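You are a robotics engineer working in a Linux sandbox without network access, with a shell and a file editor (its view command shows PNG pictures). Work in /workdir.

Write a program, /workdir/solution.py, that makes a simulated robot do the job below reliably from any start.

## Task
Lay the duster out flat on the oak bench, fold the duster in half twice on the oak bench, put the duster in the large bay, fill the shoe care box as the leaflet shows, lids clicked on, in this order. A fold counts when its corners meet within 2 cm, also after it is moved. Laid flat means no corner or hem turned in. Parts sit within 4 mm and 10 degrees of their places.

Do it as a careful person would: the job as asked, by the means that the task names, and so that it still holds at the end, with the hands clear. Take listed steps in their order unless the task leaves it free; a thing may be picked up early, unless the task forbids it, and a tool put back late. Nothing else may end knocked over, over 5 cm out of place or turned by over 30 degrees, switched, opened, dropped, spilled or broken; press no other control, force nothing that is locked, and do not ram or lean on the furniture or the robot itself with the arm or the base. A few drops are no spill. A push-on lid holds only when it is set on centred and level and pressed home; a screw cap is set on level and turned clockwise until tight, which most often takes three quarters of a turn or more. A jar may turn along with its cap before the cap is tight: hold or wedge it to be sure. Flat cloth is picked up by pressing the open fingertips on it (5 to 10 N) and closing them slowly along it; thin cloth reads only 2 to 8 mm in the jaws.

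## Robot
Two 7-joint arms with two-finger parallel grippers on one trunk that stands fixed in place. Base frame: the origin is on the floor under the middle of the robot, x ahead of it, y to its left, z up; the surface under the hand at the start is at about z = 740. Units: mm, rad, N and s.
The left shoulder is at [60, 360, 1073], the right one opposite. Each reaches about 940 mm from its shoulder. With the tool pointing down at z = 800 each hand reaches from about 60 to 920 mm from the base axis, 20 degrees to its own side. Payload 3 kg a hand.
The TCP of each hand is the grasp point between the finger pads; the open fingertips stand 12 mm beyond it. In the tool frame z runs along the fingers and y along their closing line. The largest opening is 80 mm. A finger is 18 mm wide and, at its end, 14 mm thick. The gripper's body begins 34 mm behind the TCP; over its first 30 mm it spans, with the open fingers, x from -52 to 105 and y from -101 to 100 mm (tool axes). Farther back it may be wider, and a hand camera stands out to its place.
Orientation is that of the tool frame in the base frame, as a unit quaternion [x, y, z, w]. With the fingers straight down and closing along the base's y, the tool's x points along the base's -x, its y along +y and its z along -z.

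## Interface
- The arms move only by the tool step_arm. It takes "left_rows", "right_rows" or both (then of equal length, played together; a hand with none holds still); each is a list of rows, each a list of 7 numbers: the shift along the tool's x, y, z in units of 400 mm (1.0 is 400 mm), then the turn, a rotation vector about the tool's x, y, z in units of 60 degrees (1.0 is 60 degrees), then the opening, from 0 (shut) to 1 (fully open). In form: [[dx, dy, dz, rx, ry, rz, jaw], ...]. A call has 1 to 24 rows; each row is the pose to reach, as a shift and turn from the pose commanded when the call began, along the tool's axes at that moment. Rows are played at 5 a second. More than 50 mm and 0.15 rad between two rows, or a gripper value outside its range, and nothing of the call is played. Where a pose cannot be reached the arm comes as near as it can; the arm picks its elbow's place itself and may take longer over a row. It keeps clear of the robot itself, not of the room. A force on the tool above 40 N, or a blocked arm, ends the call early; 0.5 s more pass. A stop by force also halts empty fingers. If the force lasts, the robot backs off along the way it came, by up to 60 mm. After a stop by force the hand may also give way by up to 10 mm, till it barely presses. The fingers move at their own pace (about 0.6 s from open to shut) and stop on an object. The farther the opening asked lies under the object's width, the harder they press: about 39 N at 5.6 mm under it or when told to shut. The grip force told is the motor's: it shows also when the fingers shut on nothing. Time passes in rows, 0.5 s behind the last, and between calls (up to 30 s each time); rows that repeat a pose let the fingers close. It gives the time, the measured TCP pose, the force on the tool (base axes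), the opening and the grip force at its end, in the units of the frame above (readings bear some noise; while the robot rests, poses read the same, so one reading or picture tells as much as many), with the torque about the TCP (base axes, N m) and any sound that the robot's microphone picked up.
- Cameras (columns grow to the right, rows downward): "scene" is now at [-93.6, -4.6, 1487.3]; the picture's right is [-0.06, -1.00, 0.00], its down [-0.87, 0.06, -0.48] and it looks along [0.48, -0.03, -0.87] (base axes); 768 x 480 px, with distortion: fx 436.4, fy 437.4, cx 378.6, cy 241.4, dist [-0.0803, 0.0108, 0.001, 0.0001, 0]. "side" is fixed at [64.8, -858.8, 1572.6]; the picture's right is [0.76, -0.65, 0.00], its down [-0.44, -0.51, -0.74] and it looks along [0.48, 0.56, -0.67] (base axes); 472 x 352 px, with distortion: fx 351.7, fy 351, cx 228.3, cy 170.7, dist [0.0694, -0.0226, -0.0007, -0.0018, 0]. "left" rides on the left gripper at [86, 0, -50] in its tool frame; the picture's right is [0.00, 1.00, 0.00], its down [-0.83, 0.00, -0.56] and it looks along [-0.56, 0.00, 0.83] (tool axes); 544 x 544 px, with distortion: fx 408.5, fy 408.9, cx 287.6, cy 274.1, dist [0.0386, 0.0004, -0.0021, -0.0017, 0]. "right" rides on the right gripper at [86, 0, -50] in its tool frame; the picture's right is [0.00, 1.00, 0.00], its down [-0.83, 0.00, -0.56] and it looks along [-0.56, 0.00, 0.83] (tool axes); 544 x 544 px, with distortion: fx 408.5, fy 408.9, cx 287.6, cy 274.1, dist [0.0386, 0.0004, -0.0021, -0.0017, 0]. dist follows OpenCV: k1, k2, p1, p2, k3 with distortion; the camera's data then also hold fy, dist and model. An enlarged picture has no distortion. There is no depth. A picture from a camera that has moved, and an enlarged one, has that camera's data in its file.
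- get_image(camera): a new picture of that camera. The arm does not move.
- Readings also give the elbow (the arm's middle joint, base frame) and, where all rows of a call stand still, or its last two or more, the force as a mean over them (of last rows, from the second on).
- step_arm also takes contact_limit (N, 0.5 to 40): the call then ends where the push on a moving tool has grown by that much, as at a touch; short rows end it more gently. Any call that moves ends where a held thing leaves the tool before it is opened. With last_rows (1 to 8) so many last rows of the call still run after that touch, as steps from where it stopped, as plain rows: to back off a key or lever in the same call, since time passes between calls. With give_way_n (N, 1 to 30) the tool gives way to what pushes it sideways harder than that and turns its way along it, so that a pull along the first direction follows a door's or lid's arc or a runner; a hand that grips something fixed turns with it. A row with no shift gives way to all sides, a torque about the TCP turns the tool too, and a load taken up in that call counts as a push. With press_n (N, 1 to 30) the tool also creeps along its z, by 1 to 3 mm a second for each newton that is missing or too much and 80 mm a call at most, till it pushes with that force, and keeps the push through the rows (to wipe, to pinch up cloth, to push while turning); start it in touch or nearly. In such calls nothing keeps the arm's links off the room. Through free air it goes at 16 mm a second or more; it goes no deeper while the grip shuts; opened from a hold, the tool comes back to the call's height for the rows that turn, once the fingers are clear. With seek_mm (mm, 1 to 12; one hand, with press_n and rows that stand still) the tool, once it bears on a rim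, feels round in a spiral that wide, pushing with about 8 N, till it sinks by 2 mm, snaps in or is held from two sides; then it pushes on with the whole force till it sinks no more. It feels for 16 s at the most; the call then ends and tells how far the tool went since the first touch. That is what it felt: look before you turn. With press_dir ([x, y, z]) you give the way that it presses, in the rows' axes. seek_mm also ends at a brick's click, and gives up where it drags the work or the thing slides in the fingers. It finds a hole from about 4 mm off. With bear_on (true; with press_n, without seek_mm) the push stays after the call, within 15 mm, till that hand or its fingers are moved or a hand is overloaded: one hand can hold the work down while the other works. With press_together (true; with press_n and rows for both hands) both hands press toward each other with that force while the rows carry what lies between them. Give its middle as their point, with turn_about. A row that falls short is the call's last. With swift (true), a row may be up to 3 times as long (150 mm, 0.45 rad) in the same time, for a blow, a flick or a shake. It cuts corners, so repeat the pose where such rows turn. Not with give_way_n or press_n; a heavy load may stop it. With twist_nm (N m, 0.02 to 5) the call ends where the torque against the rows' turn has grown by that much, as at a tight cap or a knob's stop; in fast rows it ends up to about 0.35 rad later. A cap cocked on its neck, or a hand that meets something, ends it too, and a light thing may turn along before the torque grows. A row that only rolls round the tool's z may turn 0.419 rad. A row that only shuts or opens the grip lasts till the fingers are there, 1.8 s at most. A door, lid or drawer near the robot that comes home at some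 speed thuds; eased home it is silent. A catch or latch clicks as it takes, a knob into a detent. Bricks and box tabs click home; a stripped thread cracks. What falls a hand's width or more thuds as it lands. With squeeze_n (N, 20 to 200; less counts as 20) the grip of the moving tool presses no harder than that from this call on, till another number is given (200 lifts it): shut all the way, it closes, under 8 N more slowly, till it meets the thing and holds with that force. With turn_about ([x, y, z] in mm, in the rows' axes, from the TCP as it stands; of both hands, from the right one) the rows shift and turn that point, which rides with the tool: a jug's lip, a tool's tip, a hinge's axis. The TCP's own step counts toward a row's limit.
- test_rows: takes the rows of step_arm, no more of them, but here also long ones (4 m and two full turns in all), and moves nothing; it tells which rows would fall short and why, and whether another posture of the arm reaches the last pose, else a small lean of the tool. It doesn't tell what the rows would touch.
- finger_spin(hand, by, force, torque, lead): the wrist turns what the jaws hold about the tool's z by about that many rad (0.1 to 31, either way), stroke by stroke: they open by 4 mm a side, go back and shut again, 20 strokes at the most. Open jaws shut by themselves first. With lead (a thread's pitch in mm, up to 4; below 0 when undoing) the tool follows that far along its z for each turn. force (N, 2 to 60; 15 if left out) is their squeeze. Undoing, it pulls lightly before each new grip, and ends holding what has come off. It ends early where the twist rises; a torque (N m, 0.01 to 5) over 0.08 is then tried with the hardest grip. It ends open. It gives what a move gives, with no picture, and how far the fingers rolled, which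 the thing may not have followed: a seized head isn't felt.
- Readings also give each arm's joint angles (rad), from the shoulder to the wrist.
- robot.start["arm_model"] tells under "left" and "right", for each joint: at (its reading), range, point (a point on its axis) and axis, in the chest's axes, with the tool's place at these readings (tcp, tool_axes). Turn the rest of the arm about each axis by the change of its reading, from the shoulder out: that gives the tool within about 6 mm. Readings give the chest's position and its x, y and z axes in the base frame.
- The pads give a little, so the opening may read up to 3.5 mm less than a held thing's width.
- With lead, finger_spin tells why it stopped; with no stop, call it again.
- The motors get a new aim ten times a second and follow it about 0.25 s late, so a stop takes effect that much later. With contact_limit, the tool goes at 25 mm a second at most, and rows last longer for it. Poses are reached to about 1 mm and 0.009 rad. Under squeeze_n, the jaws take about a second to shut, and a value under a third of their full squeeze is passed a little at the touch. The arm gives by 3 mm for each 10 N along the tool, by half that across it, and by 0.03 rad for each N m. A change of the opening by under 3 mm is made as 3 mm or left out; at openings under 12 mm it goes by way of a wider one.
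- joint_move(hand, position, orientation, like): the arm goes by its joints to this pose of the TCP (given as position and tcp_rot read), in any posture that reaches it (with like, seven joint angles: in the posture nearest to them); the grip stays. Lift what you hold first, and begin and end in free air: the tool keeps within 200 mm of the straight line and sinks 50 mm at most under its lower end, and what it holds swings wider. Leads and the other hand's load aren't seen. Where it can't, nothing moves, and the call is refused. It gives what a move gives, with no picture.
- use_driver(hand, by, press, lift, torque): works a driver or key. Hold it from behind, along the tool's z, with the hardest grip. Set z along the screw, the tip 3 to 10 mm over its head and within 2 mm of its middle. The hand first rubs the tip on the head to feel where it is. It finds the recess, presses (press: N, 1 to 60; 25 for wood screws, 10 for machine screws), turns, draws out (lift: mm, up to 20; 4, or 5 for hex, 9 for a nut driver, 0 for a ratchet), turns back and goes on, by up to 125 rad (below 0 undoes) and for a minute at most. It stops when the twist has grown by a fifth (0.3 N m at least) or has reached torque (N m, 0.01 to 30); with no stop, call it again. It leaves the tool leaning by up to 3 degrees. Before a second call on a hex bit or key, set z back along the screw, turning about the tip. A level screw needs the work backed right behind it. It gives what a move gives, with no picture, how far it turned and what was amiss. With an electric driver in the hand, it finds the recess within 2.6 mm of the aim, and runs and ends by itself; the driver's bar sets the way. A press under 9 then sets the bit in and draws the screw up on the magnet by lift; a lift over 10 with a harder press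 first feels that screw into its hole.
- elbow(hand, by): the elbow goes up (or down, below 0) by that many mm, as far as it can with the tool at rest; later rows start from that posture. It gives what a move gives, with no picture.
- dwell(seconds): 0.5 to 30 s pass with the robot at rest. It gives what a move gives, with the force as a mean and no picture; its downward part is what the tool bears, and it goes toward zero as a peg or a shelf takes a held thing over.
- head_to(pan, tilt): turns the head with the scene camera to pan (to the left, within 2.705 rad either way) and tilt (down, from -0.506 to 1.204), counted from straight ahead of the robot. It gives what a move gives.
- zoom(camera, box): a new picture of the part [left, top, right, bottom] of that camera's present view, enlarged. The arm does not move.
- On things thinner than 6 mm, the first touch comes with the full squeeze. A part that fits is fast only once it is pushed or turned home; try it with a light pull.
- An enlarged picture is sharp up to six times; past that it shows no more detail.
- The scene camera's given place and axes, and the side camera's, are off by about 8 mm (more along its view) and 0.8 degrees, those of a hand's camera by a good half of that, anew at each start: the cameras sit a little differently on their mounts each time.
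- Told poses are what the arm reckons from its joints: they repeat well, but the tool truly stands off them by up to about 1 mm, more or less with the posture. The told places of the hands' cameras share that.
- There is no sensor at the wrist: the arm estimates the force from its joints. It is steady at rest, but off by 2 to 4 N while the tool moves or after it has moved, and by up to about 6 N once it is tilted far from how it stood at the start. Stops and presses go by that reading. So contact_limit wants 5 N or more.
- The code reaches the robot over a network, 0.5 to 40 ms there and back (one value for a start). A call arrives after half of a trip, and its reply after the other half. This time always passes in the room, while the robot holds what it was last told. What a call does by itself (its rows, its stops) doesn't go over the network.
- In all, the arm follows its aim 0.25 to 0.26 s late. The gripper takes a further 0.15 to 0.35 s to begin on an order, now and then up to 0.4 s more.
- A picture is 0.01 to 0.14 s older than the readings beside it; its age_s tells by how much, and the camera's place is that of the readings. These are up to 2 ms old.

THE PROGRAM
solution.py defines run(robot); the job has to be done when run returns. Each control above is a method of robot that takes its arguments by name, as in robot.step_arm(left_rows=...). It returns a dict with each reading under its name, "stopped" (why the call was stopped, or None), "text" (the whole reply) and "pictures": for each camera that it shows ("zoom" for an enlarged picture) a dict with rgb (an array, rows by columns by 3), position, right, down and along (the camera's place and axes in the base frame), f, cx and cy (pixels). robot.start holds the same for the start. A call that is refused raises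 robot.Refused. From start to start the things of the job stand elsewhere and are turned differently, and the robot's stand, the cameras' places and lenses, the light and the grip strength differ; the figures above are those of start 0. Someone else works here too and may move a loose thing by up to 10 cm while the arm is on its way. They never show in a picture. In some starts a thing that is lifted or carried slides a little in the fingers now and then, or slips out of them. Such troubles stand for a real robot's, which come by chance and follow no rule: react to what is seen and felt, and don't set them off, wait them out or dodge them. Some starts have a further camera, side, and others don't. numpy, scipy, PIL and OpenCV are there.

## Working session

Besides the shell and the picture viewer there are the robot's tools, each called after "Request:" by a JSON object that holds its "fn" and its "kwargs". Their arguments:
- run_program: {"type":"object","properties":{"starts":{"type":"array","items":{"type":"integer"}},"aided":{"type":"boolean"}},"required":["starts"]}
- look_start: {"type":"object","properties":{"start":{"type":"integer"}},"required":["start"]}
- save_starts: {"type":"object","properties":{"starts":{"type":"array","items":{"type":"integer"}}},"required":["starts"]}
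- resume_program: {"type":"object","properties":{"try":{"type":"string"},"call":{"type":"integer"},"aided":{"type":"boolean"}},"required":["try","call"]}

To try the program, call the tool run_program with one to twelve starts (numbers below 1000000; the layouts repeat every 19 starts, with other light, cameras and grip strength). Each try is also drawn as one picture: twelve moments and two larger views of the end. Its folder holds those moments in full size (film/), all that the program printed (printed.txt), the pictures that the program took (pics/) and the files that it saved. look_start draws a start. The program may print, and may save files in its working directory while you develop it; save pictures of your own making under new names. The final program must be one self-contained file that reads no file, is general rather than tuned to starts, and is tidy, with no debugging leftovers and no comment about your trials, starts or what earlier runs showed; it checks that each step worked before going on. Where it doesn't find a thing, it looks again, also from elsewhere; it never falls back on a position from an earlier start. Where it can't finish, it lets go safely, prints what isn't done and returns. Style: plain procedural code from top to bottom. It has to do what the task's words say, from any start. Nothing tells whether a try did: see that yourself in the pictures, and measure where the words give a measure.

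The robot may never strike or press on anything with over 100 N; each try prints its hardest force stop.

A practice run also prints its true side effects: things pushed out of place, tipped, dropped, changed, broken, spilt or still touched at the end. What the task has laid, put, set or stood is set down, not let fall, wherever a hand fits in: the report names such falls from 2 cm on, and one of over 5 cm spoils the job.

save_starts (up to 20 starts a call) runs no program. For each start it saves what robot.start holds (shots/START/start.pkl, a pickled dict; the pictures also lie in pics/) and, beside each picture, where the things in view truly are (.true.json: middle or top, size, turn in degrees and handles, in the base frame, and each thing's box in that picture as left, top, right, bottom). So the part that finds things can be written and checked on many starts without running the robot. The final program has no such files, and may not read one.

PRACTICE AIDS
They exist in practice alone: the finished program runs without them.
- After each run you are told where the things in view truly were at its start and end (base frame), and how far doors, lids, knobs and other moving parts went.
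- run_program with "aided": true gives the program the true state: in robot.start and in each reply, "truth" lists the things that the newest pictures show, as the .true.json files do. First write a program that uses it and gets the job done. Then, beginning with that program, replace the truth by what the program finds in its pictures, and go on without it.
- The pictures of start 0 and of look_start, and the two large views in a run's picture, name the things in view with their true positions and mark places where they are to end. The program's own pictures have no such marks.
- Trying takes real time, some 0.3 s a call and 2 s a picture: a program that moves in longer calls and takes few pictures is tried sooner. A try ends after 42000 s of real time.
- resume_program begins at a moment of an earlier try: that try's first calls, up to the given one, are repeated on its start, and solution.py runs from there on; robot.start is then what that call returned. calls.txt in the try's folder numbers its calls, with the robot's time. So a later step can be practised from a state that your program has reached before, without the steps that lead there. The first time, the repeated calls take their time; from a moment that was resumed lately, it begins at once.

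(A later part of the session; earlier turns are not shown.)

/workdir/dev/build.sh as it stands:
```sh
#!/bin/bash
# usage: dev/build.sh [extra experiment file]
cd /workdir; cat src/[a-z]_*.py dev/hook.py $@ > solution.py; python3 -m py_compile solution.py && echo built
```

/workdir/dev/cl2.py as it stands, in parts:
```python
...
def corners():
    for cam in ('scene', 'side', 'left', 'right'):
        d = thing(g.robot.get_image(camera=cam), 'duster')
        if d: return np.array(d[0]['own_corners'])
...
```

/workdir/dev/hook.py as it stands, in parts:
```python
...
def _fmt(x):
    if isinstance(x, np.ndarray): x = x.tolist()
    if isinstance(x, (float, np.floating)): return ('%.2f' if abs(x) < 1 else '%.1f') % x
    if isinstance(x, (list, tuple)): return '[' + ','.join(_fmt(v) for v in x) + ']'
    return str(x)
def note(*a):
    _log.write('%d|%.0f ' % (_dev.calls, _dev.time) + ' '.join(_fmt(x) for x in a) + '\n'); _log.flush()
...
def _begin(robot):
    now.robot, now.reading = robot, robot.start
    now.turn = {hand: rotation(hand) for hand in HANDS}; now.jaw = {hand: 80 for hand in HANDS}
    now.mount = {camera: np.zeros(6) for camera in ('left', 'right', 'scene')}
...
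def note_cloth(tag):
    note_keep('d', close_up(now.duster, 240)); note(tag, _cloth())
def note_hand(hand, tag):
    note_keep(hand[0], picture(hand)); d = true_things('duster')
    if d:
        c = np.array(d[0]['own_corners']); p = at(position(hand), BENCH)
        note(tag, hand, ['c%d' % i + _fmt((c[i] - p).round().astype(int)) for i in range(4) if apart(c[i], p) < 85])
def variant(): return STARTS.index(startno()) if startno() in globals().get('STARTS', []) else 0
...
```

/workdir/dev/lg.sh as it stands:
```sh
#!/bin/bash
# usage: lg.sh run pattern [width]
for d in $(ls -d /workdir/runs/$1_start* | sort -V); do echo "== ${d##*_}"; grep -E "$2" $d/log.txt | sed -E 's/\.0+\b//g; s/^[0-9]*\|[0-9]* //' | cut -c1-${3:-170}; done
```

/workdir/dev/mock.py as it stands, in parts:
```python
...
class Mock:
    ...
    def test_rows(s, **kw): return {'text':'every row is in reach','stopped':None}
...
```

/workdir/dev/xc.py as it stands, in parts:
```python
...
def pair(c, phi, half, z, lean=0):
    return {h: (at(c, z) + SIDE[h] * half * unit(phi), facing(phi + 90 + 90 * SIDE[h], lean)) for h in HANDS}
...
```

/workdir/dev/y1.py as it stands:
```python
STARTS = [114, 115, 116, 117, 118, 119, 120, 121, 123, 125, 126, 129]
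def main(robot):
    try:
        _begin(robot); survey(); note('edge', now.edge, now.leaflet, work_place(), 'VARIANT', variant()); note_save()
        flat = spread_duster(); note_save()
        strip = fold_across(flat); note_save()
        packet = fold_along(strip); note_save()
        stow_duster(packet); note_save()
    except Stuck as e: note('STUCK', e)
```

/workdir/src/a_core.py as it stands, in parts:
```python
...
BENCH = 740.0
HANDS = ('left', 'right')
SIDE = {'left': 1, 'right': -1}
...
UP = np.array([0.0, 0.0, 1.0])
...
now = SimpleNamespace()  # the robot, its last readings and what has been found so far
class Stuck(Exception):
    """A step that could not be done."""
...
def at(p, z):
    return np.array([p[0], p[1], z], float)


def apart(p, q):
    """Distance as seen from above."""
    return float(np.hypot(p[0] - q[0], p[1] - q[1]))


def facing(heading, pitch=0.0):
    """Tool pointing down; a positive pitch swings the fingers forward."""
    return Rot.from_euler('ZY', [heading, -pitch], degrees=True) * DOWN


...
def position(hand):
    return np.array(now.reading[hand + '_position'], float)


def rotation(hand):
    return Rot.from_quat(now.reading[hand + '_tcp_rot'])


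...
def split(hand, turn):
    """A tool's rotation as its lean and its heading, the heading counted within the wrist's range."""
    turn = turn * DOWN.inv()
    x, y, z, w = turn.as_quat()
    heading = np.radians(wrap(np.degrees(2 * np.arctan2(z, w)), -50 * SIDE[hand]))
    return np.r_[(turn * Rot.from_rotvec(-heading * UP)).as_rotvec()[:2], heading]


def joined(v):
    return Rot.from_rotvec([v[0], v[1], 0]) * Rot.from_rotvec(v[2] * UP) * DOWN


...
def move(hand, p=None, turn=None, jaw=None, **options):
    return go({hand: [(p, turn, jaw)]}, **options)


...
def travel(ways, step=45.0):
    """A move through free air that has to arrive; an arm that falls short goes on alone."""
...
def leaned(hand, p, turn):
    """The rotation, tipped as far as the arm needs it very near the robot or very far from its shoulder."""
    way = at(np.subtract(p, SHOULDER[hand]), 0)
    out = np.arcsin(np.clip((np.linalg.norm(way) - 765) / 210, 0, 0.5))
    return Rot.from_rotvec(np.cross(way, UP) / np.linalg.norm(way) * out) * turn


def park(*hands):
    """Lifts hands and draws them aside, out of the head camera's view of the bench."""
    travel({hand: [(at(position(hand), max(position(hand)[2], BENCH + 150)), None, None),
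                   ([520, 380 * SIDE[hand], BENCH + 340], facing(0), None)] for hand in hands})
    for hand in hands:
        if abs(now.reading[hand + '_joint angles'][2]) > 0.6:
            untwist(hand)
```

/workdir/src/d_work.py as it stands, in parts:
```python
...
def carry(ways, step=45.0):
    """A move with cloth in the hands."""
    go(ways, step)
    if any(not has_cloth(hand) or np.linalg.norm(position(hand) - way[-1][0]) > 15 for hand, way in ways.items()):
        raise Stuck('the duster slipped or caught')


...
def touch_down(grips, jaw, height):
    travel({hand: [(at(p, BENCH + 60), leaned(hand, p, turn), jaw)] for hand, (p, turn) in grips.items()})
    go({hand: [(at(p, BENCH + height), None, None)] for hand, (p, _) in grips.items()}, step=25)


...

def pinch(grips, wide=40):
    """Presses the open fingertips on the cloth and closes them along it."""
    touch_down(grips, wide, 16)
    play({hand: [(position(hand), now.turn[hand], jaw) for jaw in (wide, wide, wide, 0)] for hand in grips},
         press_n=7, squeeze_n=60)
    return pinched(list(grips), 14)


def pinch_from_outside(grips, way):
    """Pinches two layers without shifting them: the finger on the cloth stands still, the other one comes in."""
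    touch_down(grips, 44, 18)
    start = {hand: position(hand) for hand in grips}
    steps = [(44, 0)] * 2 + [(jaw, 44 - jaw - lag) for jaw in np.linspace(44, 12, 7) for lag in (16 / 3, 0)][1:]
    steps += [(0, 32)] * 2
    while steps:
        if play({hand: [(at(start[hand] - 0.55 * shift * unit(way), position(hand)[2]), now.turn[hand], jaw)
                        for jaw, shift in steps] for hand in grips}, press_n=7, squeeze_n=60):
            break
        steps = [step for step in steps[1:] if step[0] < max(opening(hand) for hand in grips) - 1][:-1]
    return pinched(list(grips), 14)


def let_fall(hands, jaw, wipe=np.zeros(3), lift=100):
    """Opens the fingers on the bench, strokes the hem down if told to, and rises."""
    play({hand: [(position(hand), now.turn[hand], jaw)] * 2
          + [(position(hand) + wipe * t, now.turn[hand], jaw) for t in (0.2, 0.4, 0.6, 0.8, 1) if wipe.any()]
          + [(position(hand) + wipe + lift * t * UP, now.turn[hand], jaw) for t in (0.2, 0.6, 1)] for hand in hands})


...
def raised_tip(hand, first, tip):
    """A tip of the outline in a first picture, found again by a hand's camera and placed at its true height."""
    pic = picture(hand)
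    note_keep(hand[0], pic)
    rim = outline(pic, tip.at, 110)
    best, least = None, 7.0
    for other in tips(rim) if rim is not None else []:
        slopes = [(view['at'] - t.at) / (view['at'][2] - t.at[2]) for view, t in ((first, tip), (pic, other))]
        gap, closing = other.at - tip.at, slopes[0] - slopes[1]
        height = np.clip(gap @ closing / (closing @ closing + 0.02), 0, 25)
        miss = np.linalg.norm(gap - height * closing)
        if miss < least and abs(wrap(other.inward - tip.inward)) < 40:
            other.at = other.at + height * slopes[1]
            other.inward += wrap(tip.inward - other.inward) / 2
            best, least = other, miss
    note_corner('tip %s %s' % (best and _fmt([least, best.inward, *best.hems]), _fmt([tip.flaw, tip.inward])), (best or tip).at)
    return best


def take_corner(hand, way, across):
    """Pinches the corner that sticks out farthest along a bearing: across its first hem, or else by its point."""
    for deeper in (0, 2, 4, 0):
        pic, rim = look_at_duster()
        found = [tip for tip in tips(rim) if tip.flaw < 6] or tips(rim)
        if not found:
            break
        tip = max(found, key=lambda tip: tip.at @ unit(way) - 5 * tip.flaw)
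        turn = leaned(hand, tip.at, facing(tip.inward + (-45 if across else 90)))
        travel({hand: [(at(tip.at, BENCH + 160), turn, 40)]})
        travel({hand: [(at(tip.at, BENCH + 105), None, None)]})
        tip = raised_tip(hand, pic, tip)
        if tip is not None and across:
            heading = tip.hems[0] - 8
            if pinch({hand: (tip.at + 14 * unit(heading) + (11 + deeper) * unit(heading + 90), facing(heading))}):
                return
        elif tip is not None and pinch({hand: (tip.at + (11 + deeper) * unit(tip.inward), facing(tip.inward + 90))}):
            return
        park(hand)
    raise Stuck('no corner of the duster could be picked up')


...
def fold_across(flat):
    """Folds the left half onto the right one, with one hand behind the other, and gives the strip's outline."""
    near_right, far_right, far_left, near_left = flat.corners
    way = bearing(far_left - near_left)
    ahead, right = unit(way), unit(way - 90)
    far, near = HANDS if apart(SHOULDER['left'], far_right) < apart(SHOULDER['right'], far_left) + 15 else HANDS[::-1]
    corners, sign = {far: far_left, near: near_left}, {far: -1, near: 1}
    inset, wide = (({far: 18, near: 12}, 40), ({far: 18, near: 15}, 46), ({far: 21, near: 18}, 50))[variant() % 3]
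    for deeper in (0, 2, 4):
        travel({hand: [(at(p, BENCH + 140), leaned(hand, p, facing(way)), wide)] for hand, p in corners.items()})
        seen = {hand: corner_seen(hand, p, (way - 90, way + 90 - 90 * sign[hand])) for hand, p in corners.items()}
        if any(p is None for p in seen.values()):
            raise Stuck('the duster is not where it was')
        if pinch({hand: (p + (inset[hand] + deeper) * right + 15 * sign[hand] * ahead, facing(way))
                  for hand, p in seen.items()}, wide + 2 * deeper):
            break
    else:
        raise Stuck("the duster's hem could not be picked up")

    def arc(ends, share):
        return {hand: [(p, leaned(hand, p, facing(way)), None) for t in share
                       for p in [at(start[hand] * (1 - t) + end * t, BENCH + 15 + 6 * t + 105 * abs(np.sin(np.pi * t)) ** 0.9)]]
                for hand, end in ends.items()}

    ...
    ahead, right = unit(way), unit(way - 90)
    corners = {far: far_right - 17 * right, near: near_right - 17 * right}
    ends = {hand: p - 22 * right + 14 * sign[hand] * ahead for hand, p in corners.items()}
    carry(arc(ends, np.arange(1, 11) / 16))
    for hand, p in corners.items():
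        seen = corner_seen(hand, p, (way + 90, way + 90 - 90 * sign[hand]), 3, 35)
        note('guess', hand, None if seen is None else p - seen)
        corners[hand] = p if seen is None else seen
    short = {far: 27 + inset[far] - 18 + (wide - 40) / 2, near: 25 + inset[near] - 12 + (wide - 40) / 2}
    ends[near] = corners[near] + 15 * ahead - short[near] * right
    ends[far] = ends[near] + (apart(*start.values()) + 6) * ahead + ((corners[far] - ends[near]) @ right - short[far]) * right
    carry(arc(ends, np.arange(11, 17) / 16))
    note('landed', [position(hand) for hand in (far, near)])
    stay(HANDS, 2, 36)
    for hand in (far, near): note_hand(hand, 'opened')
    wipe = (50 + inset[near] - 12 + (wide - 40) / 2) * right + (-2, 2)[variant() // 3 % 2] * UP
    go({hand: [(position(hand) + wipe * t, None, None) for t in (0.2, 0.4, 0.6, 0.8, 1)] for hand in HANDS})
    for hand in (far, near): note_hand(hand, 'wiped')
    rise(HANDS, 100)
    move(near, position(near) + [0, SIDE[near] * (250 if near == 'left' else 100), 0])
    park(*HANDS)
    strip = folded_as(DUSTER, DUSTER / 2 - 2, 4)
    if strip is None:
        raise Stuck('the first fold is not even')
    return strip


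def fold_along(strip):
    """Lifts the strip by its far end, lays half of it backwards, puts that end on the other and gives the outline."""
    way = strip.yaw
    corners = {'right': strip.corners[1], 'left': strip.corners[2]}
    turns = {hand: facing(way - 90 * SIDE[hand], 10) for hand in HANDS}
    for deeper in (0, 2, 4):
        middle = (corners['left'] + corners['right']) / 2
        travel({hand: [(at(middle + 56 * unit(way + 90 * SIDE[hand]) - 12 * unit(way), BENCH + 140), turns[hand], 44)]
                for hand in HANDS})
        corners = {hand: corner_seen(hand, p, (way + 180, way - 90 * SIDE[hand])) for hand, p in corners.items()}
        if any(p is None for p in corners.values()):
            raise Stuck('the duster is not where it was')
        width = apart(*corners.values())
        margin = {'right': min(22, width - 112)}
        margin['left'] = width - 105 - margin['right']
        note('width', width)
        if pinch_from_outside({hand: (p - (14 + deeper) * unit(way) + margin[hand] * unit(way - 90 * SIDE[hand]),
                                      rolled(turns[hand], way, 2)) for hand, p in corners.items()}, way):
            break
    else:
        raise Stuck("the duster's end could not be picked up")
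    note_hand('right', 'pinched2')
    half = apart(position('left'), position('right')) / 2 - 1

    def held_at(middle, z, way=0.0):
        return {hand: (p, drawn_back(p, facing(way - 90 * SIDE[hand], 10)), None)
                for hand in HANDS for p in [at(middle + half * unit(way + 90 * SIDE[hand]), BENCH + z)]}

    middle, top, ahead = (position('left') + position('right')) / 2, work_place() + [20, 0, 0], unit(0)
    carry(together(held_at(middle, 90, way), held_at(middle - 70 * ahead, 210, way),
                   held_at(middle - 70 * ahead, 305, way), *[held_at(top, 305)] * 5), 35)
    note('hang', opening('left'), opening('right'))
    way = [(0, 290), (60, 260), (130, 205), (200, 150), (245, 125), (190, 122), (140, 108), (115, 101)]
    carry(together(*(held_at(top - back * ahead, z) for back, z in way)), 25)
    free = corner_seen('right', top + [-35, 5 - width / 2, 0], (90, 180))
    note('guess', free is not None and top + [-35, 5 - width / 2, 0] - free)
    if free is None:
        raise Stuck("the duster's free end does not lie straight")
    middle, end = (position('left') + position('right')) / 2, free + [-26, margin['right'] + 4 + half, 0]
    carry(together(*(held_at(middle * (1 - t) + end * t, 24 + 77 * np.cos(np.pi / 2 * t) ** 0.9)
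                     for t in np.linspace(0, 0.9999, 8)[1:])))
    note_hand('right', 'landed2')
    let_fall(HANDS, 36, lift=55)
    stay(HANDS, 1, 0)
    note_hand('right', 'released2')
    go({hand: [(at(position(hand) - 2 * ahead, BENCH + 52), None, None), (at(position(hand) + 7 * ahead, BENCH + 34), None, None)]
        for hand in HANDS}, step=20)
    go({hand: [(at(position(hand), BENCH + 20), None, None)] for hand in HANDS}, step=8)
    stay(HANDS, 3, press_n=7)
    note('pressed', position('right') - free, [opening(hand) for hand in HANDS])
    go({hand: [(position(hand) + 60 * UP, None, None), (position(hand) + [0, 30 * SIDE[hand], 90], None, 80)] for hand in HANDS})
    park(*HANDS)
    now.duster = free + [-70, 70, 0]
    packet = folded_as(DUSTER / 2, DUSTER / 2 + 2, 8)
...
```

View /workdir/tmp/m.png

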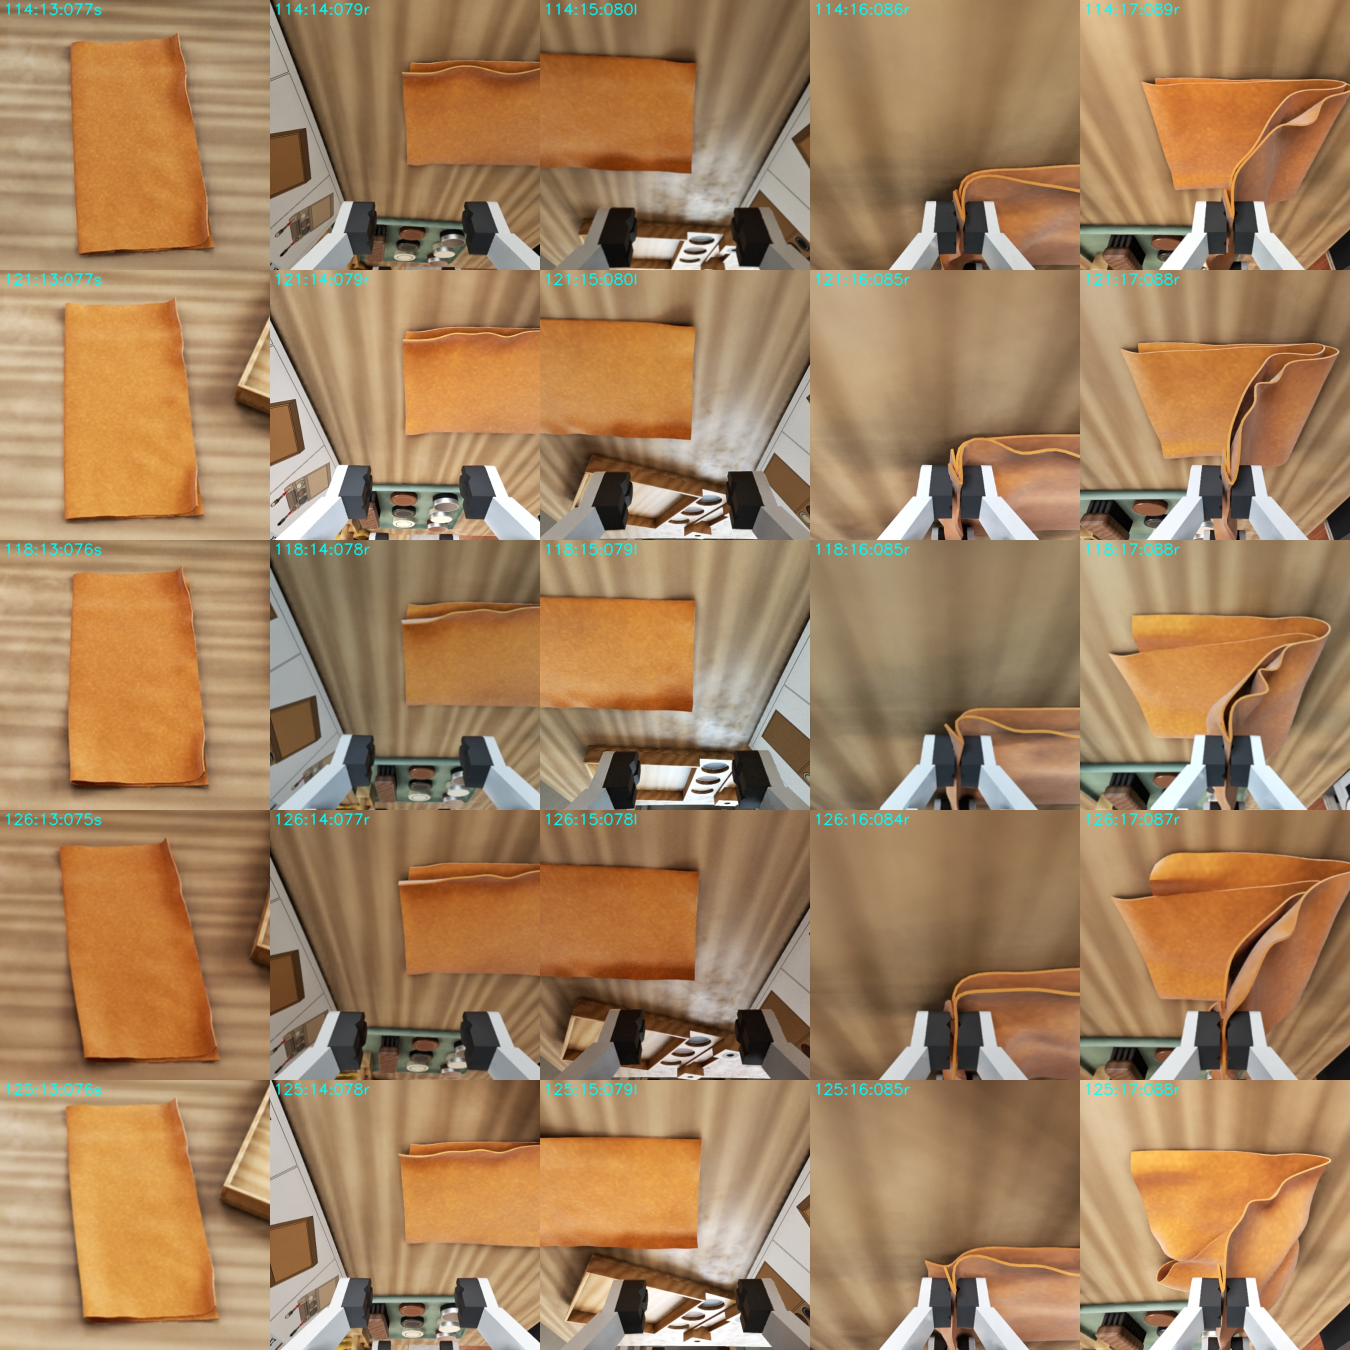

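```bash
cd /workdir && cat dev/x6.py | cut -c1-220; sed -n 149,175p dev/xs.py | cut -c1-240; grep -h LAYIT dev/*.py | head -1; dev/lg.sh 025 'VARIANT|CLOTH [bfi] |ERR' 120 | awk '/^==/{printf "\n%s",$0;next}{printf " | %s",$0}'; echo; dev/lg.sh 033 'VARIANT|ERR1' 120 | awk '/^==/{printf "\n%s",$0;next}{printf " | %s",$0}'
```

```text
STARTS = [0, 1, 2, 3, 5, 6, 9, 11, 15]
def main(robot):
    V = STARTS.index(startno()); hl = (-100, 10, 70)[V % 3]; kind = ('spine', 'centre', 'corners')[V // 3]; ironing = V % 2
    note('VARIANT', hl, kind, ironing)
    c = spread2(robot, hl)
    if true_things('duster')[0]['lies_open'] < 0.97: c = relay(c, 40)
    k = order(c); cy = now.cy; I = {'left': k[1], 'right': k[2]}; J = {'left': k[0], 'right': k[3]}
    def where(c, h, e):
        s = flat(c[I['left']] - c[I['right']]); u = unit(bearing(s) - 90)
        return c[I[h]] - (9 + e) * u - SIDE[h] * 14 * s, facing(bearing(u) - 90 * SIDE[h])
    both(lambda h: [(at(where(c, h, 0)[0], 880), where(c, h, 0)[1], None)]); pinch(where, HANDS, c=c)
    phi = 180 if cy < 0 else 0; xs = now.edge + 180; now.focus = [xs, cy, 740]
    u1 = sfold(at([xs, cy], 0) + 65 * unit(phi - 90), phi, {h: [I[h]] for h in HANDS}, {h: [J[h]] for h in HANDS}, 'd', 6)
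    c = corners('e', 200); note('ERR1', [placed(c[I[h]] - c[J[h]], [0, 0, 0, 90 - phi])[0] for h in HANDS])
    if ironing: iron(HANDS, u1, 756)
    both(lambda h: [(at(position(h), 930), None, None), (*pair([xs, cy], 90, 200, 960)[h], None)]); clear(); c = corners('f', 200)
    note('ERR1', [placed(c[I[h]] - c[J[h]], [0, 0, 0, 90 - phi])[0] for h in HANDS])
    far, near = ('right', 'left') if cy < 0 else ('left', 'right'); D = 'left' if u1[1] > 0 else 'right'
    held, free = [I[far], J[far]], [I[near], J[near]]
    u = flat(c[J[far]] - c[J[near]]); s = unit(bearing(u) + 90); R = {h: facing(bearing(u) - 90 * SIDE[h]) for h in HANDS}
    t = {h: (c[held].mean(0) - 12 * u - SIDE[D] * (14 if h == D else 130) * s, rolled(R[h], u, 2)) for h in HANDS}
    both(lambda h: [(at(t[h][0], 880), R[h], None)]); creep_pinch(t, u, 44, 758)
    c1 = corners('g', 200); note('DRAG', c1 - c)
    sfold(at([now.xf - 25, cy], 0), 90, {D: held}, {D: free}, 'h', z1=764)
    c = corners(); note('ERR2', spreads(c), c[held + free[::-1]] - c[free[0]])
    if ironing: iron(HANDS, unit(0), 759)
    clear(); c = corners('i', 160); note('ERR2', spreads(c), c[held + free[::-1]] - c[free[0]])
    carry(kind, c, u1)
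def first(c, kind, short, dx, stretch):
    k, q, s = square(c); u = unit(bearing(s) - 90); far, near = ('right', 'left') if now.cy < 0 else ('left', 'right'); S = {far: 1, near: -1}
    note('square', (c[k] - q).round().astype(int)[1:3])
    lean = 8; i0, i1, j0, j1 = (0, 1, 3, 2) if kind == 'F' else (3, 2, 0, 1); inward = u if kind == 'F' else -u
    R = {h: facing(bearing(s) + (180 if h == far and 0 else 0)) for h in HANDS}; I = {far: k[i1], near: k[i0]}
    where = lambda c, h, e: (c[I[h]] + (11 + e) * inward - 14 * S[h] * s, R[h])
    both(lambda h: [(at(where(c, h, 0)[0], 880), R[h], 40)]); pinch(where, HANDS, c=c); c = corners('d', 230)
    half = apart(position('left'), position('right')) / 2 + stretch
    def goal(c):
        t = flat(c[k[j0]] - (position(near) if 0 else c[k[j0]] - s))
        return c[k[j0]] + (146.5 + dx) * s
    if kind == 'F':
        m = goal(c); T = {h: m - (short + (4 if h == far else 0)) * u + half * S[h] * s for h in HANDS}
        arc(T, R, z1=761); release(HANDS, u, 50, 759)
    else:
        mid = (position('left') + position('right')) / 2; top = at([mid[0], now.cy - 110], 0); s = unit(0); u = unit(-90); R = {h: facing(0) for h in HANDS}
        P = lambda c, z, s=s: {h: (at(c + half * S[h] * s, z), facing(bearing(s)), None) for h in HANDS}
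        poses = [P(mid, 830), P(mid - 70 * u, 950), P(top, 1045)]
        go({h: [p[h] for p in poses] for h in HANDS}, step=35); still(2)
        poses = [P(top - d * u, z) for d, z in LAYIT + [(190, 862), (140, 848)]]
        go({h: [p[h] for p in poses] for h in HANDS}, step=25); c = corners('dl', 230)
        s = flat(c[k[j1]] - c[k[j0]]); m = goal(c) - short * u; mid = (position('left') + position('right')) / 2
        poses = [P(mid + (m - mid) * t, 761 + 87 * np.sin(np.pi / 2 * (1 - t)) ** 0.9, s) for t in np.linspace(0, 1, 9)[1:]]
        go({h: [p[h] for p in poses] for h in HANDS})
        play({h: [(position(h), rotation(h), 36)] * 2 + [(position(h) + dz * UP, rotation(h), 36) for dz in (15, 30)] for h in HANDS})
        press_on({h: position(h) + 2 * u for h in HANDS}, 757)
    return [k[i1], k[j1], k[i0], k[j0]]
LAYIT = [(0, 1030), (60, 1000), (130, 945), (200, 890), (245, 865)]

== start0 | VARIANT -100 spine 0 | CLOTH b [[573,111,741],[281,105,741],[274,-133,746],[564,-113,741]] 0.88 755 | ERR1 [[-100,-34,24],[-10,-3,22]] | CLOTH f [[536,14,765],[570,-86,741],[328,-89,741],[325,-79,763]] 0.29 794 | ERR1 [[-100,-34,24],[-10,-3,22]] | ERR2 xy 123 3d 123 [[38,23,43],[87,17,16],[122,15,0],[0,0,0]] | CLOTH i [[474,-29,783],[523,-37,757],[558,-39,741],[436,-54,741]] 0.23 793 | ERR2 xy 123 3d 123 [[38,25,42],[87,17,16],[122,15,0],[0,0,0]]
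== start1 | VARIANT 10 spine 1 | CLOTH b [[704,4,743],[424,59,741],[375,-233,746],[663,-249,741]] 0.96 763 | ERR1 [[13,-15,0],[-20,20,4]] | CLOTH f [[427,-9,741],[412,-38,741],[709,-43,741],[688,-65,745]] 0.53 757 | ERR1 [[29,-15,0],[-22,21,4]] | ERR2 xy 77 3d 78 [[-30,-42,3],[-45,8,-6],[-51,-58,-14],[0,0,0]] | CLOTH i [[611,-3,757],[556,-59,741],[566,6,749],[596,-50,752]] 0.25 786 | ERR2 xy 78 3d 80 [[-15,-47,-5],[-45,9,-8],[-55,-56,-16],[0,0,0]]
== start2 | VARIANT 70 spine 0 | CLOTH b [[677,181,743],[384,186,741],[374,-107,746],[664,-97,741]] 1 752 | ERR1 [[16,-9,4],[-3,15,2]] | CLOTH f [[632,-56,745],[641,-40,741],[346,-37,741],[361,-34,743]] 0.50 757 | ERR1 [[16,-9,4],[-3,15,2]] | ERR2 xy 32 3d 33 [[26,-4,12],[30,12,-8],[25,15,-7],[0,0,0]] | CLOTH i [[648,-40,763],[652,-24,743],[647,-21,744],[622,-36,751]] 0.27 769 | ERR2 xy 32 3d 33 [[26,-4,12],[30,12,-8],[25,15,-7],[0,0,0]]
== start3 | VARIANT -100 centre 1 | CLOTH b [[677,94,746],[466,38,741],[377,-155,746],[666,-130,741]] 0.82 764
== start5 | VARIANT 10 centre 0 | CLOTH b [[625,167,764],[356,196,741],[324,-97,747],[614,-93,741]] 0.94 768 | ERR1 [[15,-4,4],[6,11,3]] | CLOTH f [[581,-58,745],[585,-43,741],[292,-26,741],[303,-32,744]] 0.50 759 | ERR1 [[15,-4,4],[6,11,3]] | ERR2 xy 34 3d 35 [[22,0,9],[25,15,-6],[24,24,-8],[0,0,0]] | CLOTH i [[599,-37,758],[602,-22,743],[601,-13,741],[577,-37,749]] 0.28 775 | ERR2 xy 34 3d 35 [[22,0,9],[25,15,-6],[24,24,-8],[0,0,0]]
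== start6 | VARIANT 70 centre 1 | CLOTH b [[576,186,748],[283,183,741],[281,-111,747],[569,-92,741]] 1 754 | ERR1 [[9,-2,9],[6,9,3]] | CLOTH f [[539,-53,746],[540,-42,741],[244,-26,741],[250,-33,742]] 0.50 761 | ERR1 [[11,-1,5],[7,6,1]] | ERR2 xy 29 3d 29 [[15,-1,9],[15,17,-5],[20,21,-3],[0,0,0]] | CLOTH i [[549,-44,750],[550,-26,741],[552,-21,744],[532,-43,745]] 0.27 776 | ERR2 xy 30 3d 30 [[17,-1,5],[18,17,-4],[20,22,-1],[0,0,0]]
== start9 | VARIANT -100 corners 0 | CLOTH b [[642,137,742],[369,200,741],[325,-91,746],[616,-91,741]] 0.89 761 | ERR1 [[20,-11,8],[7,21,0]] | CLOTH f [[623,-41,749],[634,-21,741],[341,-41,741],[362,-48,741]] 0.51 760 | ERR1 [[20,-11,8],[7,21,0]] | ERR2 xy 32 3d 34 [[27,3,13],[13,25,-8],[21,24,-11],[0,0,0]] | CLOTH i [[603,-38,765],[589,-16,744],[597,-17,741],[576,-41,752]] 0.28 774 | ERR2 xy 32 3d 34 [[27,3,13],[13,25,-8],[21,24,-11],[0,0,0]]
== start11 | VARIANT 10 corners 1 | CLOTH b [[599,72,760],[323,112,741],[279,-179,746],[571,-189,741]] 0.96 764 | ERR1 [[13,-12,0],[-2,17,2]] | CLOTH f [[298,38,741],[288,15,741],[582,45,741],[568,44,742]] 0.51 756 | ERR1 [[23,-10,0],[-1,14,1]] | ERR2 xy 48 3d 49 [[21,-21,-7],[21,-23,-9],[24,-42,-9],[0,0,0]] | CLOTH i [[509,53,750],[533,11,741],[534,32,741],[538,33,741]] 0.28 772 | ERR2 xy 48 3d 49 [[29,-20,-9],[25,-21,-9],[24,-42,-9],[0,0,0]]
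== start15 | VARIANT 70 corners 0 | CLOTH b [[724,187,743],[432,193,741],[423,-100,747],[715,-91,741]] 0.99 751 | ERR1 [[16,-5,6],[0,16,2]] | CLOTH f [[687,-50,747],[692,-34,741],[397,-29,741],[413,-29,743]] 0.50 758 | ERR1 [[16,-5,6],[0,16,2]] | ERR2 xy 40 3d 41 [[31,-5,9],[20,14,-4],[34,22,-7],[0,0,0]] | CLOTH i [[696,-35,757],[685,-16,744],[699,-8,741],[665,-30,748]] 0.28 767 | ERR2 xy 40 3d 41 [[31,-5,9],[20,14,-4],[34,22,-7],[0,0,0]]

== start0 | VARIANT F 0 44 | ERR1 [-3,-3,16] [0,9,10]
== start2 | VARIANT S 0 44 | ERR1 [-16,3,2] [7,-32,0]
== start3 | VARIANT F 6 44 | ERR1 [1,1,20] [5,6,11]
== start6 | VARIANT S 6 44 | ERR1 [-6,24,2] [19,-37,4]
== start9 | VARIANT F 0 58 | ERR1 [-4,-4,17] [-1,8,12]
== start12 | VARIANT S 0 58 | ERR1 [6,41,-8] [-7,4,18]
== start13 | VARIANT F 6 58 | ERR1 [2,2,17] [4,5,12]
== start15 | VARIANT S 6 58 | ERR1 [2,7,0] [12,-6,0]
```

```bash
cd /workdir && cat > dev/y2.py <<'EOF'
def trial(ways):
    rows = {}
    for h, way in ways.items():
        back = rotation(h).inv(); rows[h + '_rows'] = []
        p0, v0 = position(h), split(h, rotation(h))
        for p, turn in way:
            p, v = np.array(p, float), split(h, turn)
            for t in (1 / 3, 2 / 3, 1):
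                rows[h + '_rows'].append([*(back.apply(p0 + (p - p0) * t - position(h)) / 400).tolist(), *((back * joined(v0 + (v - v0) * t)).as_rotvec() / np.radians(60)).tolist(), 0.55])
            p0, v0 = p, v
    t = now.robot.test_rows(**rows)['text']
    return '.' if 'every row is in reach' in t else 'M' if 'other arm' in t else 'r'
def main(robot):
    _begin(robot); park(*HANDS)
    for x, y in ((560, 0), (560, -190), (720, -30), (290, -30), (290, -190), (400, -30)):
        out = []
        for pitch in (5, 10, 15, 20, 25, 30):
            best = None
            for gap in range(116, 50, -6):
                def P(g, z): return {h: (np.array([x, y + SIDE[h] * g / 2, z]), facing(-90 * SIDE[h], pitch)) for h in HANDS}
                r = trial({h: [P(240, 900)[h], P(gap, 900)[h], P(gap, 755)[h]] for h in HANDS})
                if r != '.': break
                best = gap
            out.append('%d:%s%s' % (pitch, best, r))
        note((x, y), ' '.join(out))
EOF
dev/build.sh dev/y2.py; python3 dev/pics.py 330 4 047_115:0,1,2,3
```

```text
built
```

Request:
{"fn": "run_program", "kwargs": {"starts": [0], "aided": true}}

```text
start 0: the program ran to its end; ended at 5 s after 297 calls; force stops 0; side effects: none; picture: runs/048_start0/film.png
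truly, at the start (base frame, mm): duster middle [439.0, -38.0, 758.0], its own corners [[504.0, -127.0, 757.0], [449.0, -74.0, 741.0], [364.0, -21.0, 741.0], [402.0, -136.0, 746.0]], 27% lying open; oak bench top [645.0, -62.0, 740.0], turned -90.0 degrees; large bay top [488.0, -406.0, 748.0], turned -96.0 degrees; shoe care box middle [550.0, -412.0, 758.0], turned -96.0 degrees; polish tin middle [471.0, 247.0, 755.0], turned -94.0 degrees; polish tin middle [482.0, 397.0, 755.0], turned -94.0 degrees; polish tin middle [476.0, 322.0, 755.0], turned -94.0 degrees; polish dauber middle [692.0, 326.0, 790.0], turned -94.0 degrees; polish dauber middle [697.0, 386.0, 790.0], turned -94.0 degrees; shining brush middle [631.0, 270.0, 763.0], turned -94.0 degrees; polish lid middle [561.0, 316.0, 750.0], turned -94.0 degrees; polish lid middle [555.0, 241.0, 750.0], turned -94.0 degrees; polish lid middle [567.0, 390.0, 750.0], turned -94.0 degrees; polish tray middle [576.0, 315.0, 756.0], turned -94.0 degrees; shoe care leaflet middle [775.0, -62.0, 873.0], turned -90.0 degrees
truly, at the end (base frame, mm): duster middle [439.0, -38.0, 758.0], its own corners [[504.0, -127.0, 757.0], [449.0, -74.0, 741.0], [364.0, -21.0, 741.0], [402.0, -136.0, 746.0]], 27% lying open; oak bench top [645.0, -62.0, 740.0], turned -90.0 degrees; large bay top [488.0, -406.0, 748.0], turned -96.0 degrees; shoe care box middle [550.0, -412.0, 758.0], turned -96.0 degrees; polish tin middle [471.0, 247.0, 755.0], turned -94.0 degrees; polish tin middle [482.0, 397.0, 755.0], turned -94.0 degrees; polish tin middle [476.0, 322.0, 755.0], turned -94.0 degrees; polish dauber middle [692.0, 326.0, 790.0], turned -94.0 degrees; polish dauber middle [697.0, 386.0, 790.0], turned -94.0 degrees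; shining brush middle [631.0, 270.0, 763.0], turned -94.0 degrees; polish lid middle [561.0, 316.0, 750.0], turned -94.0 degrees; polish lid middle [555.0, 241.0, 750.0], turned -94.0 degrees; polish lid middle [567.0, 390.0, 750.0], turned -94.0 degrees; polish tray middle [576.0, 315.0, 756.0], turned -94.0 degrees; yellow t-shirt middle [742.0, 549.0, 772.0], its own corners (two of the hem, then the upper outer ends) [[821.0, 553.0, 741.0], [749.0, 545.0, 741.0], [693.0, 648.0, 741.0], [796.0, 472.0, 741.0]], the middle of its top edge [658.0, 572.0, 745.0], 20% lying open
```

```bash
cd /workdir && cat runs/048_start0/log.txt | cut -c1-200
```

```text
67|2 [560,0] 5:56. 10:56. 15:56. 20:56. 25:56. 30:56.
125|2 [560,-190] 5:74M 10:86M 15:74M 20:56. 25:56. 30:56.
186|2 [720,-30] 5:92r 10:62M 15:56. 20:56. 25:56. 30:56.
225|2 [290,-30] 5:68M 10:56. 15:104M 20:92r 25:Noner 30:86r
231|2 [290,-190] 5:Noner 10:Noner 15:Noner 20:Noner 25:Noner 30:Noner
297|2 [400,-30] 5:56. 10:56. 15:62M 20:56. 25:56. 30:56.
297|2 END real 294.4
```

View /workdir/tmp/m.png

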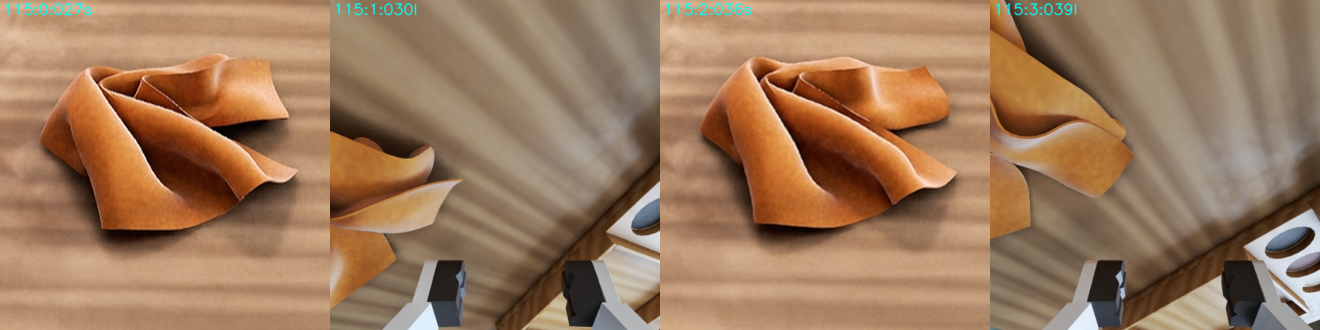

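```bash
cd /workdir
for k in 114 117 121 120 118 126 125; do grep -A0 -E "corner" runs/047_start$k/log.txt | sed -n 5,6p | sed -E 's/.*true-est//' | tr '\n' ' '; done; echo
python3 - <<'EOF'
s=open('src/a_core.py').read()
s=s.replace("(np.linalg.norm(way) - 765) / 210","(np.linalg.norm(way) - 784) / 200")
s=s.replace('tipped as far as the arm needs it very near the robot or very far from its shoulder.','tipped as far as the arm needs it to reach a place far from its shoulder.')
open('src/a_core.py','w').write(s)
s=open('src/d_work.py').read()
s=s.replace('''    inset, wide = (({far: 18, near: 12}, 40), ({far: 18, near: 15}, 46), ({far: 21, near: 18}, 50))[variant() % 3]
''','''    inset = {far: 18, near: 12}
''')
s=s.replace("leaned(hand, p, facing(way)), wide)] for hand, p in corners.items()})","leaned(hand, p, facing(way)), 40)] for hand, p in corners.items()})")
s=s.replace("for hand, p in seen.items()}, wide + 2 * deeper):","for hand, p in seen.items()}):")
s=s.replace('''    for deeper in (0, 2, 4):
        travel({hand: [(at(p, BENCH + 140), leaned''','''    for deeper in (0, 1, 2):
        travel({hand: [(at(p, BENCH + 140), leaned''')
s=s.replace('''def pinch(grips, wide=40):''','def pinch(grips):').replace("touch_down(grips, wide, 16)","touch_down(grips, 40, 16)").replace("(wide, wide, wide, 0)","(40, 40, 40, 0)")
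a=s.index("    short = {far: 27"); b=s.index("    move(near, position(near) + [0, SIDE")
s=s[:a]+'''    ends[near] = corners[near] + 10 * ahead - 25 * right
    ends[far] = ends[near] + (apart(*start.values()) + 5) * ahead + ((corners[far] - ends[near]) @ right - 27) * right
    carry(arc(ends, np.arange(11, 17) / 16))
    let_fall(HANDS, 36, 50 * right - 2 * UP)
'''+s[b:]
s=s.replace('''    turns = {hand: facing(way - 90 * SIDE[hand], 10) for hand in HANDS}
''','''    pitch, gap, d = (({'left': 10, 'right': 10}, 105, 22), ({'left': 20, 'right': 20}, 89, 31), ({'left': 28, 'right': 5}, 91, 30))[variant() % 3]
    turns = {hand: facing(way - 90 * SIDE[hand], pitch[hand]) for hand in HANDS}
''')
s=s.replace('''        margin = {'right': min(22, width - 112)}
        margin['left'] = width - 105 - margin['right']
''','''        margin = {'right': min(d, width - gap - 7)}
        margin['left'] = width - gap - margin['right']
''')
s=s.replace("facing(way - 90 * SIDE[hand], 10)), None)","facing(way - 90 * SIDE[hand], pitch[hand])), None)")
s=s.replace("    touch_down(grips, 44, 18)","    touch_down(grips, 44, 19)")
s=s.replace("free + [-26, margin['right'] + 4 + half, 0]","free + [-24, margin['right'] + 4 + half, 0]")
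s=s.replace("    note_hand('right', 'pinched2')\n","    note_hand('right', 'pinched2'); note_hand('left', '')\n")
s=s.replace('''    if free is None:
        raise Stuck("the duster's free end does not lie straight")
''','''    if free is None:
        note_hand('right', 'nofree'); note_cloth('nofree')
        raise Stuck("the duster's free end does not lie straight")
''')
s=s.replace("    note_hand('right', 'released2')\n","")
s=s.replace('''        tip = raised_tip(hand, pic, tip)
        if tip is not None and across:''','''        tip = raised_tip(hand, pic, tip)
        if across:''')
s=s.replace("elif tip is not None and pinch(","elif pinch(")
s=s.replace('''    best, least = None, 7.0
''','''    best, least = tip, 7.0
''').replace("(best and _fmt([least, best.inward, *best.hems]), _fmt([tip.flaw, tip.inward])), (best or tip).at)","(_fmt([least, best.inward, *best.hems]), _fmt([tip.flaw, tip.inward])), best.at)")
s=s.replace('''        turn = leaned(hand, tip.at, facing(tip.inward + (-45 if across else 90)))
''','''        turn = leaned(hand, tip.at, facing(tip.inward + (-45 if across else 90)))
''')
open('src/d_work.py','w').write(s)
EOF
sed -i 's/^STARTS = .*/STARTS = [133, 134, 135, 136, 137, 138, 139, 140, 142, 144, 145, 148]/' dev/y1.py; dev/build.sh dev/y1.py && N=14 AS=135 python3 dev/replay.py 047_start114
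```

```text
 [c0[5,-7,-1]]  [c1[4,-2,-1]]  [c0[-1,-5,-1]]  [c1[4,0,-1]]  [c0[-1,-5,-1]]  [c1[4,2,-1]]  [c0[2,-5,-1]]  [c1[2,-1,-1]]  [c0[1,-5,-1]]  [c1[4,-1,-1]]  [c0[4,-2,-1]]  [c1[5,1,-1]]  [c0[3,-3,-1]]  [c1[2,-2,-1]] 
built
047_start114 ok 126.7
81|91 corner right [521.0,-65.6,742.0] true-est []
81|91 guess [17.0,2.2,-2.0]
83|93 landed2 right [c1[-48,-42,1]]
88|99 pressed [-17.0,34.0,18.0] [2.5,2.5]
91|103 sheet [[138,148,144,148],stray,5.8,yaw,-0.59,[447,8,748]] OPEN 0.27 [[504,-127,757],[449,-74,741],[364,-21,741],[402,-136,746]]
92|103 tray 575.1 316.4 242.4 300.3 86.1
93|103 bench [575.1,316.4,752.0] [682.0,-73.0,740.0] [0.00,-0.47,0.00,0.22] 0.75
93|103 slant 0 [511.5,-184.6,748.0]
99|115 sheet [[150,150,144,163],stray,4.8,yaw,86.0,[511,-183,748]] OPEN 0.27 [[504,-127,757],[449,-74,741],[364,-21,741],[402,-136,746]]
101|116 spine [0.14,2.0,0.00] -1.8
104|119 pinched [[right,[507.9,-247.3,760.0],2.5]]
109|127 sheet None OPEN 0.27 [[504,-127,757],[449,-74,741],[364,-21,741],[402,-136,746]]
109|127 in bay None
109|127 END real 12.3
```

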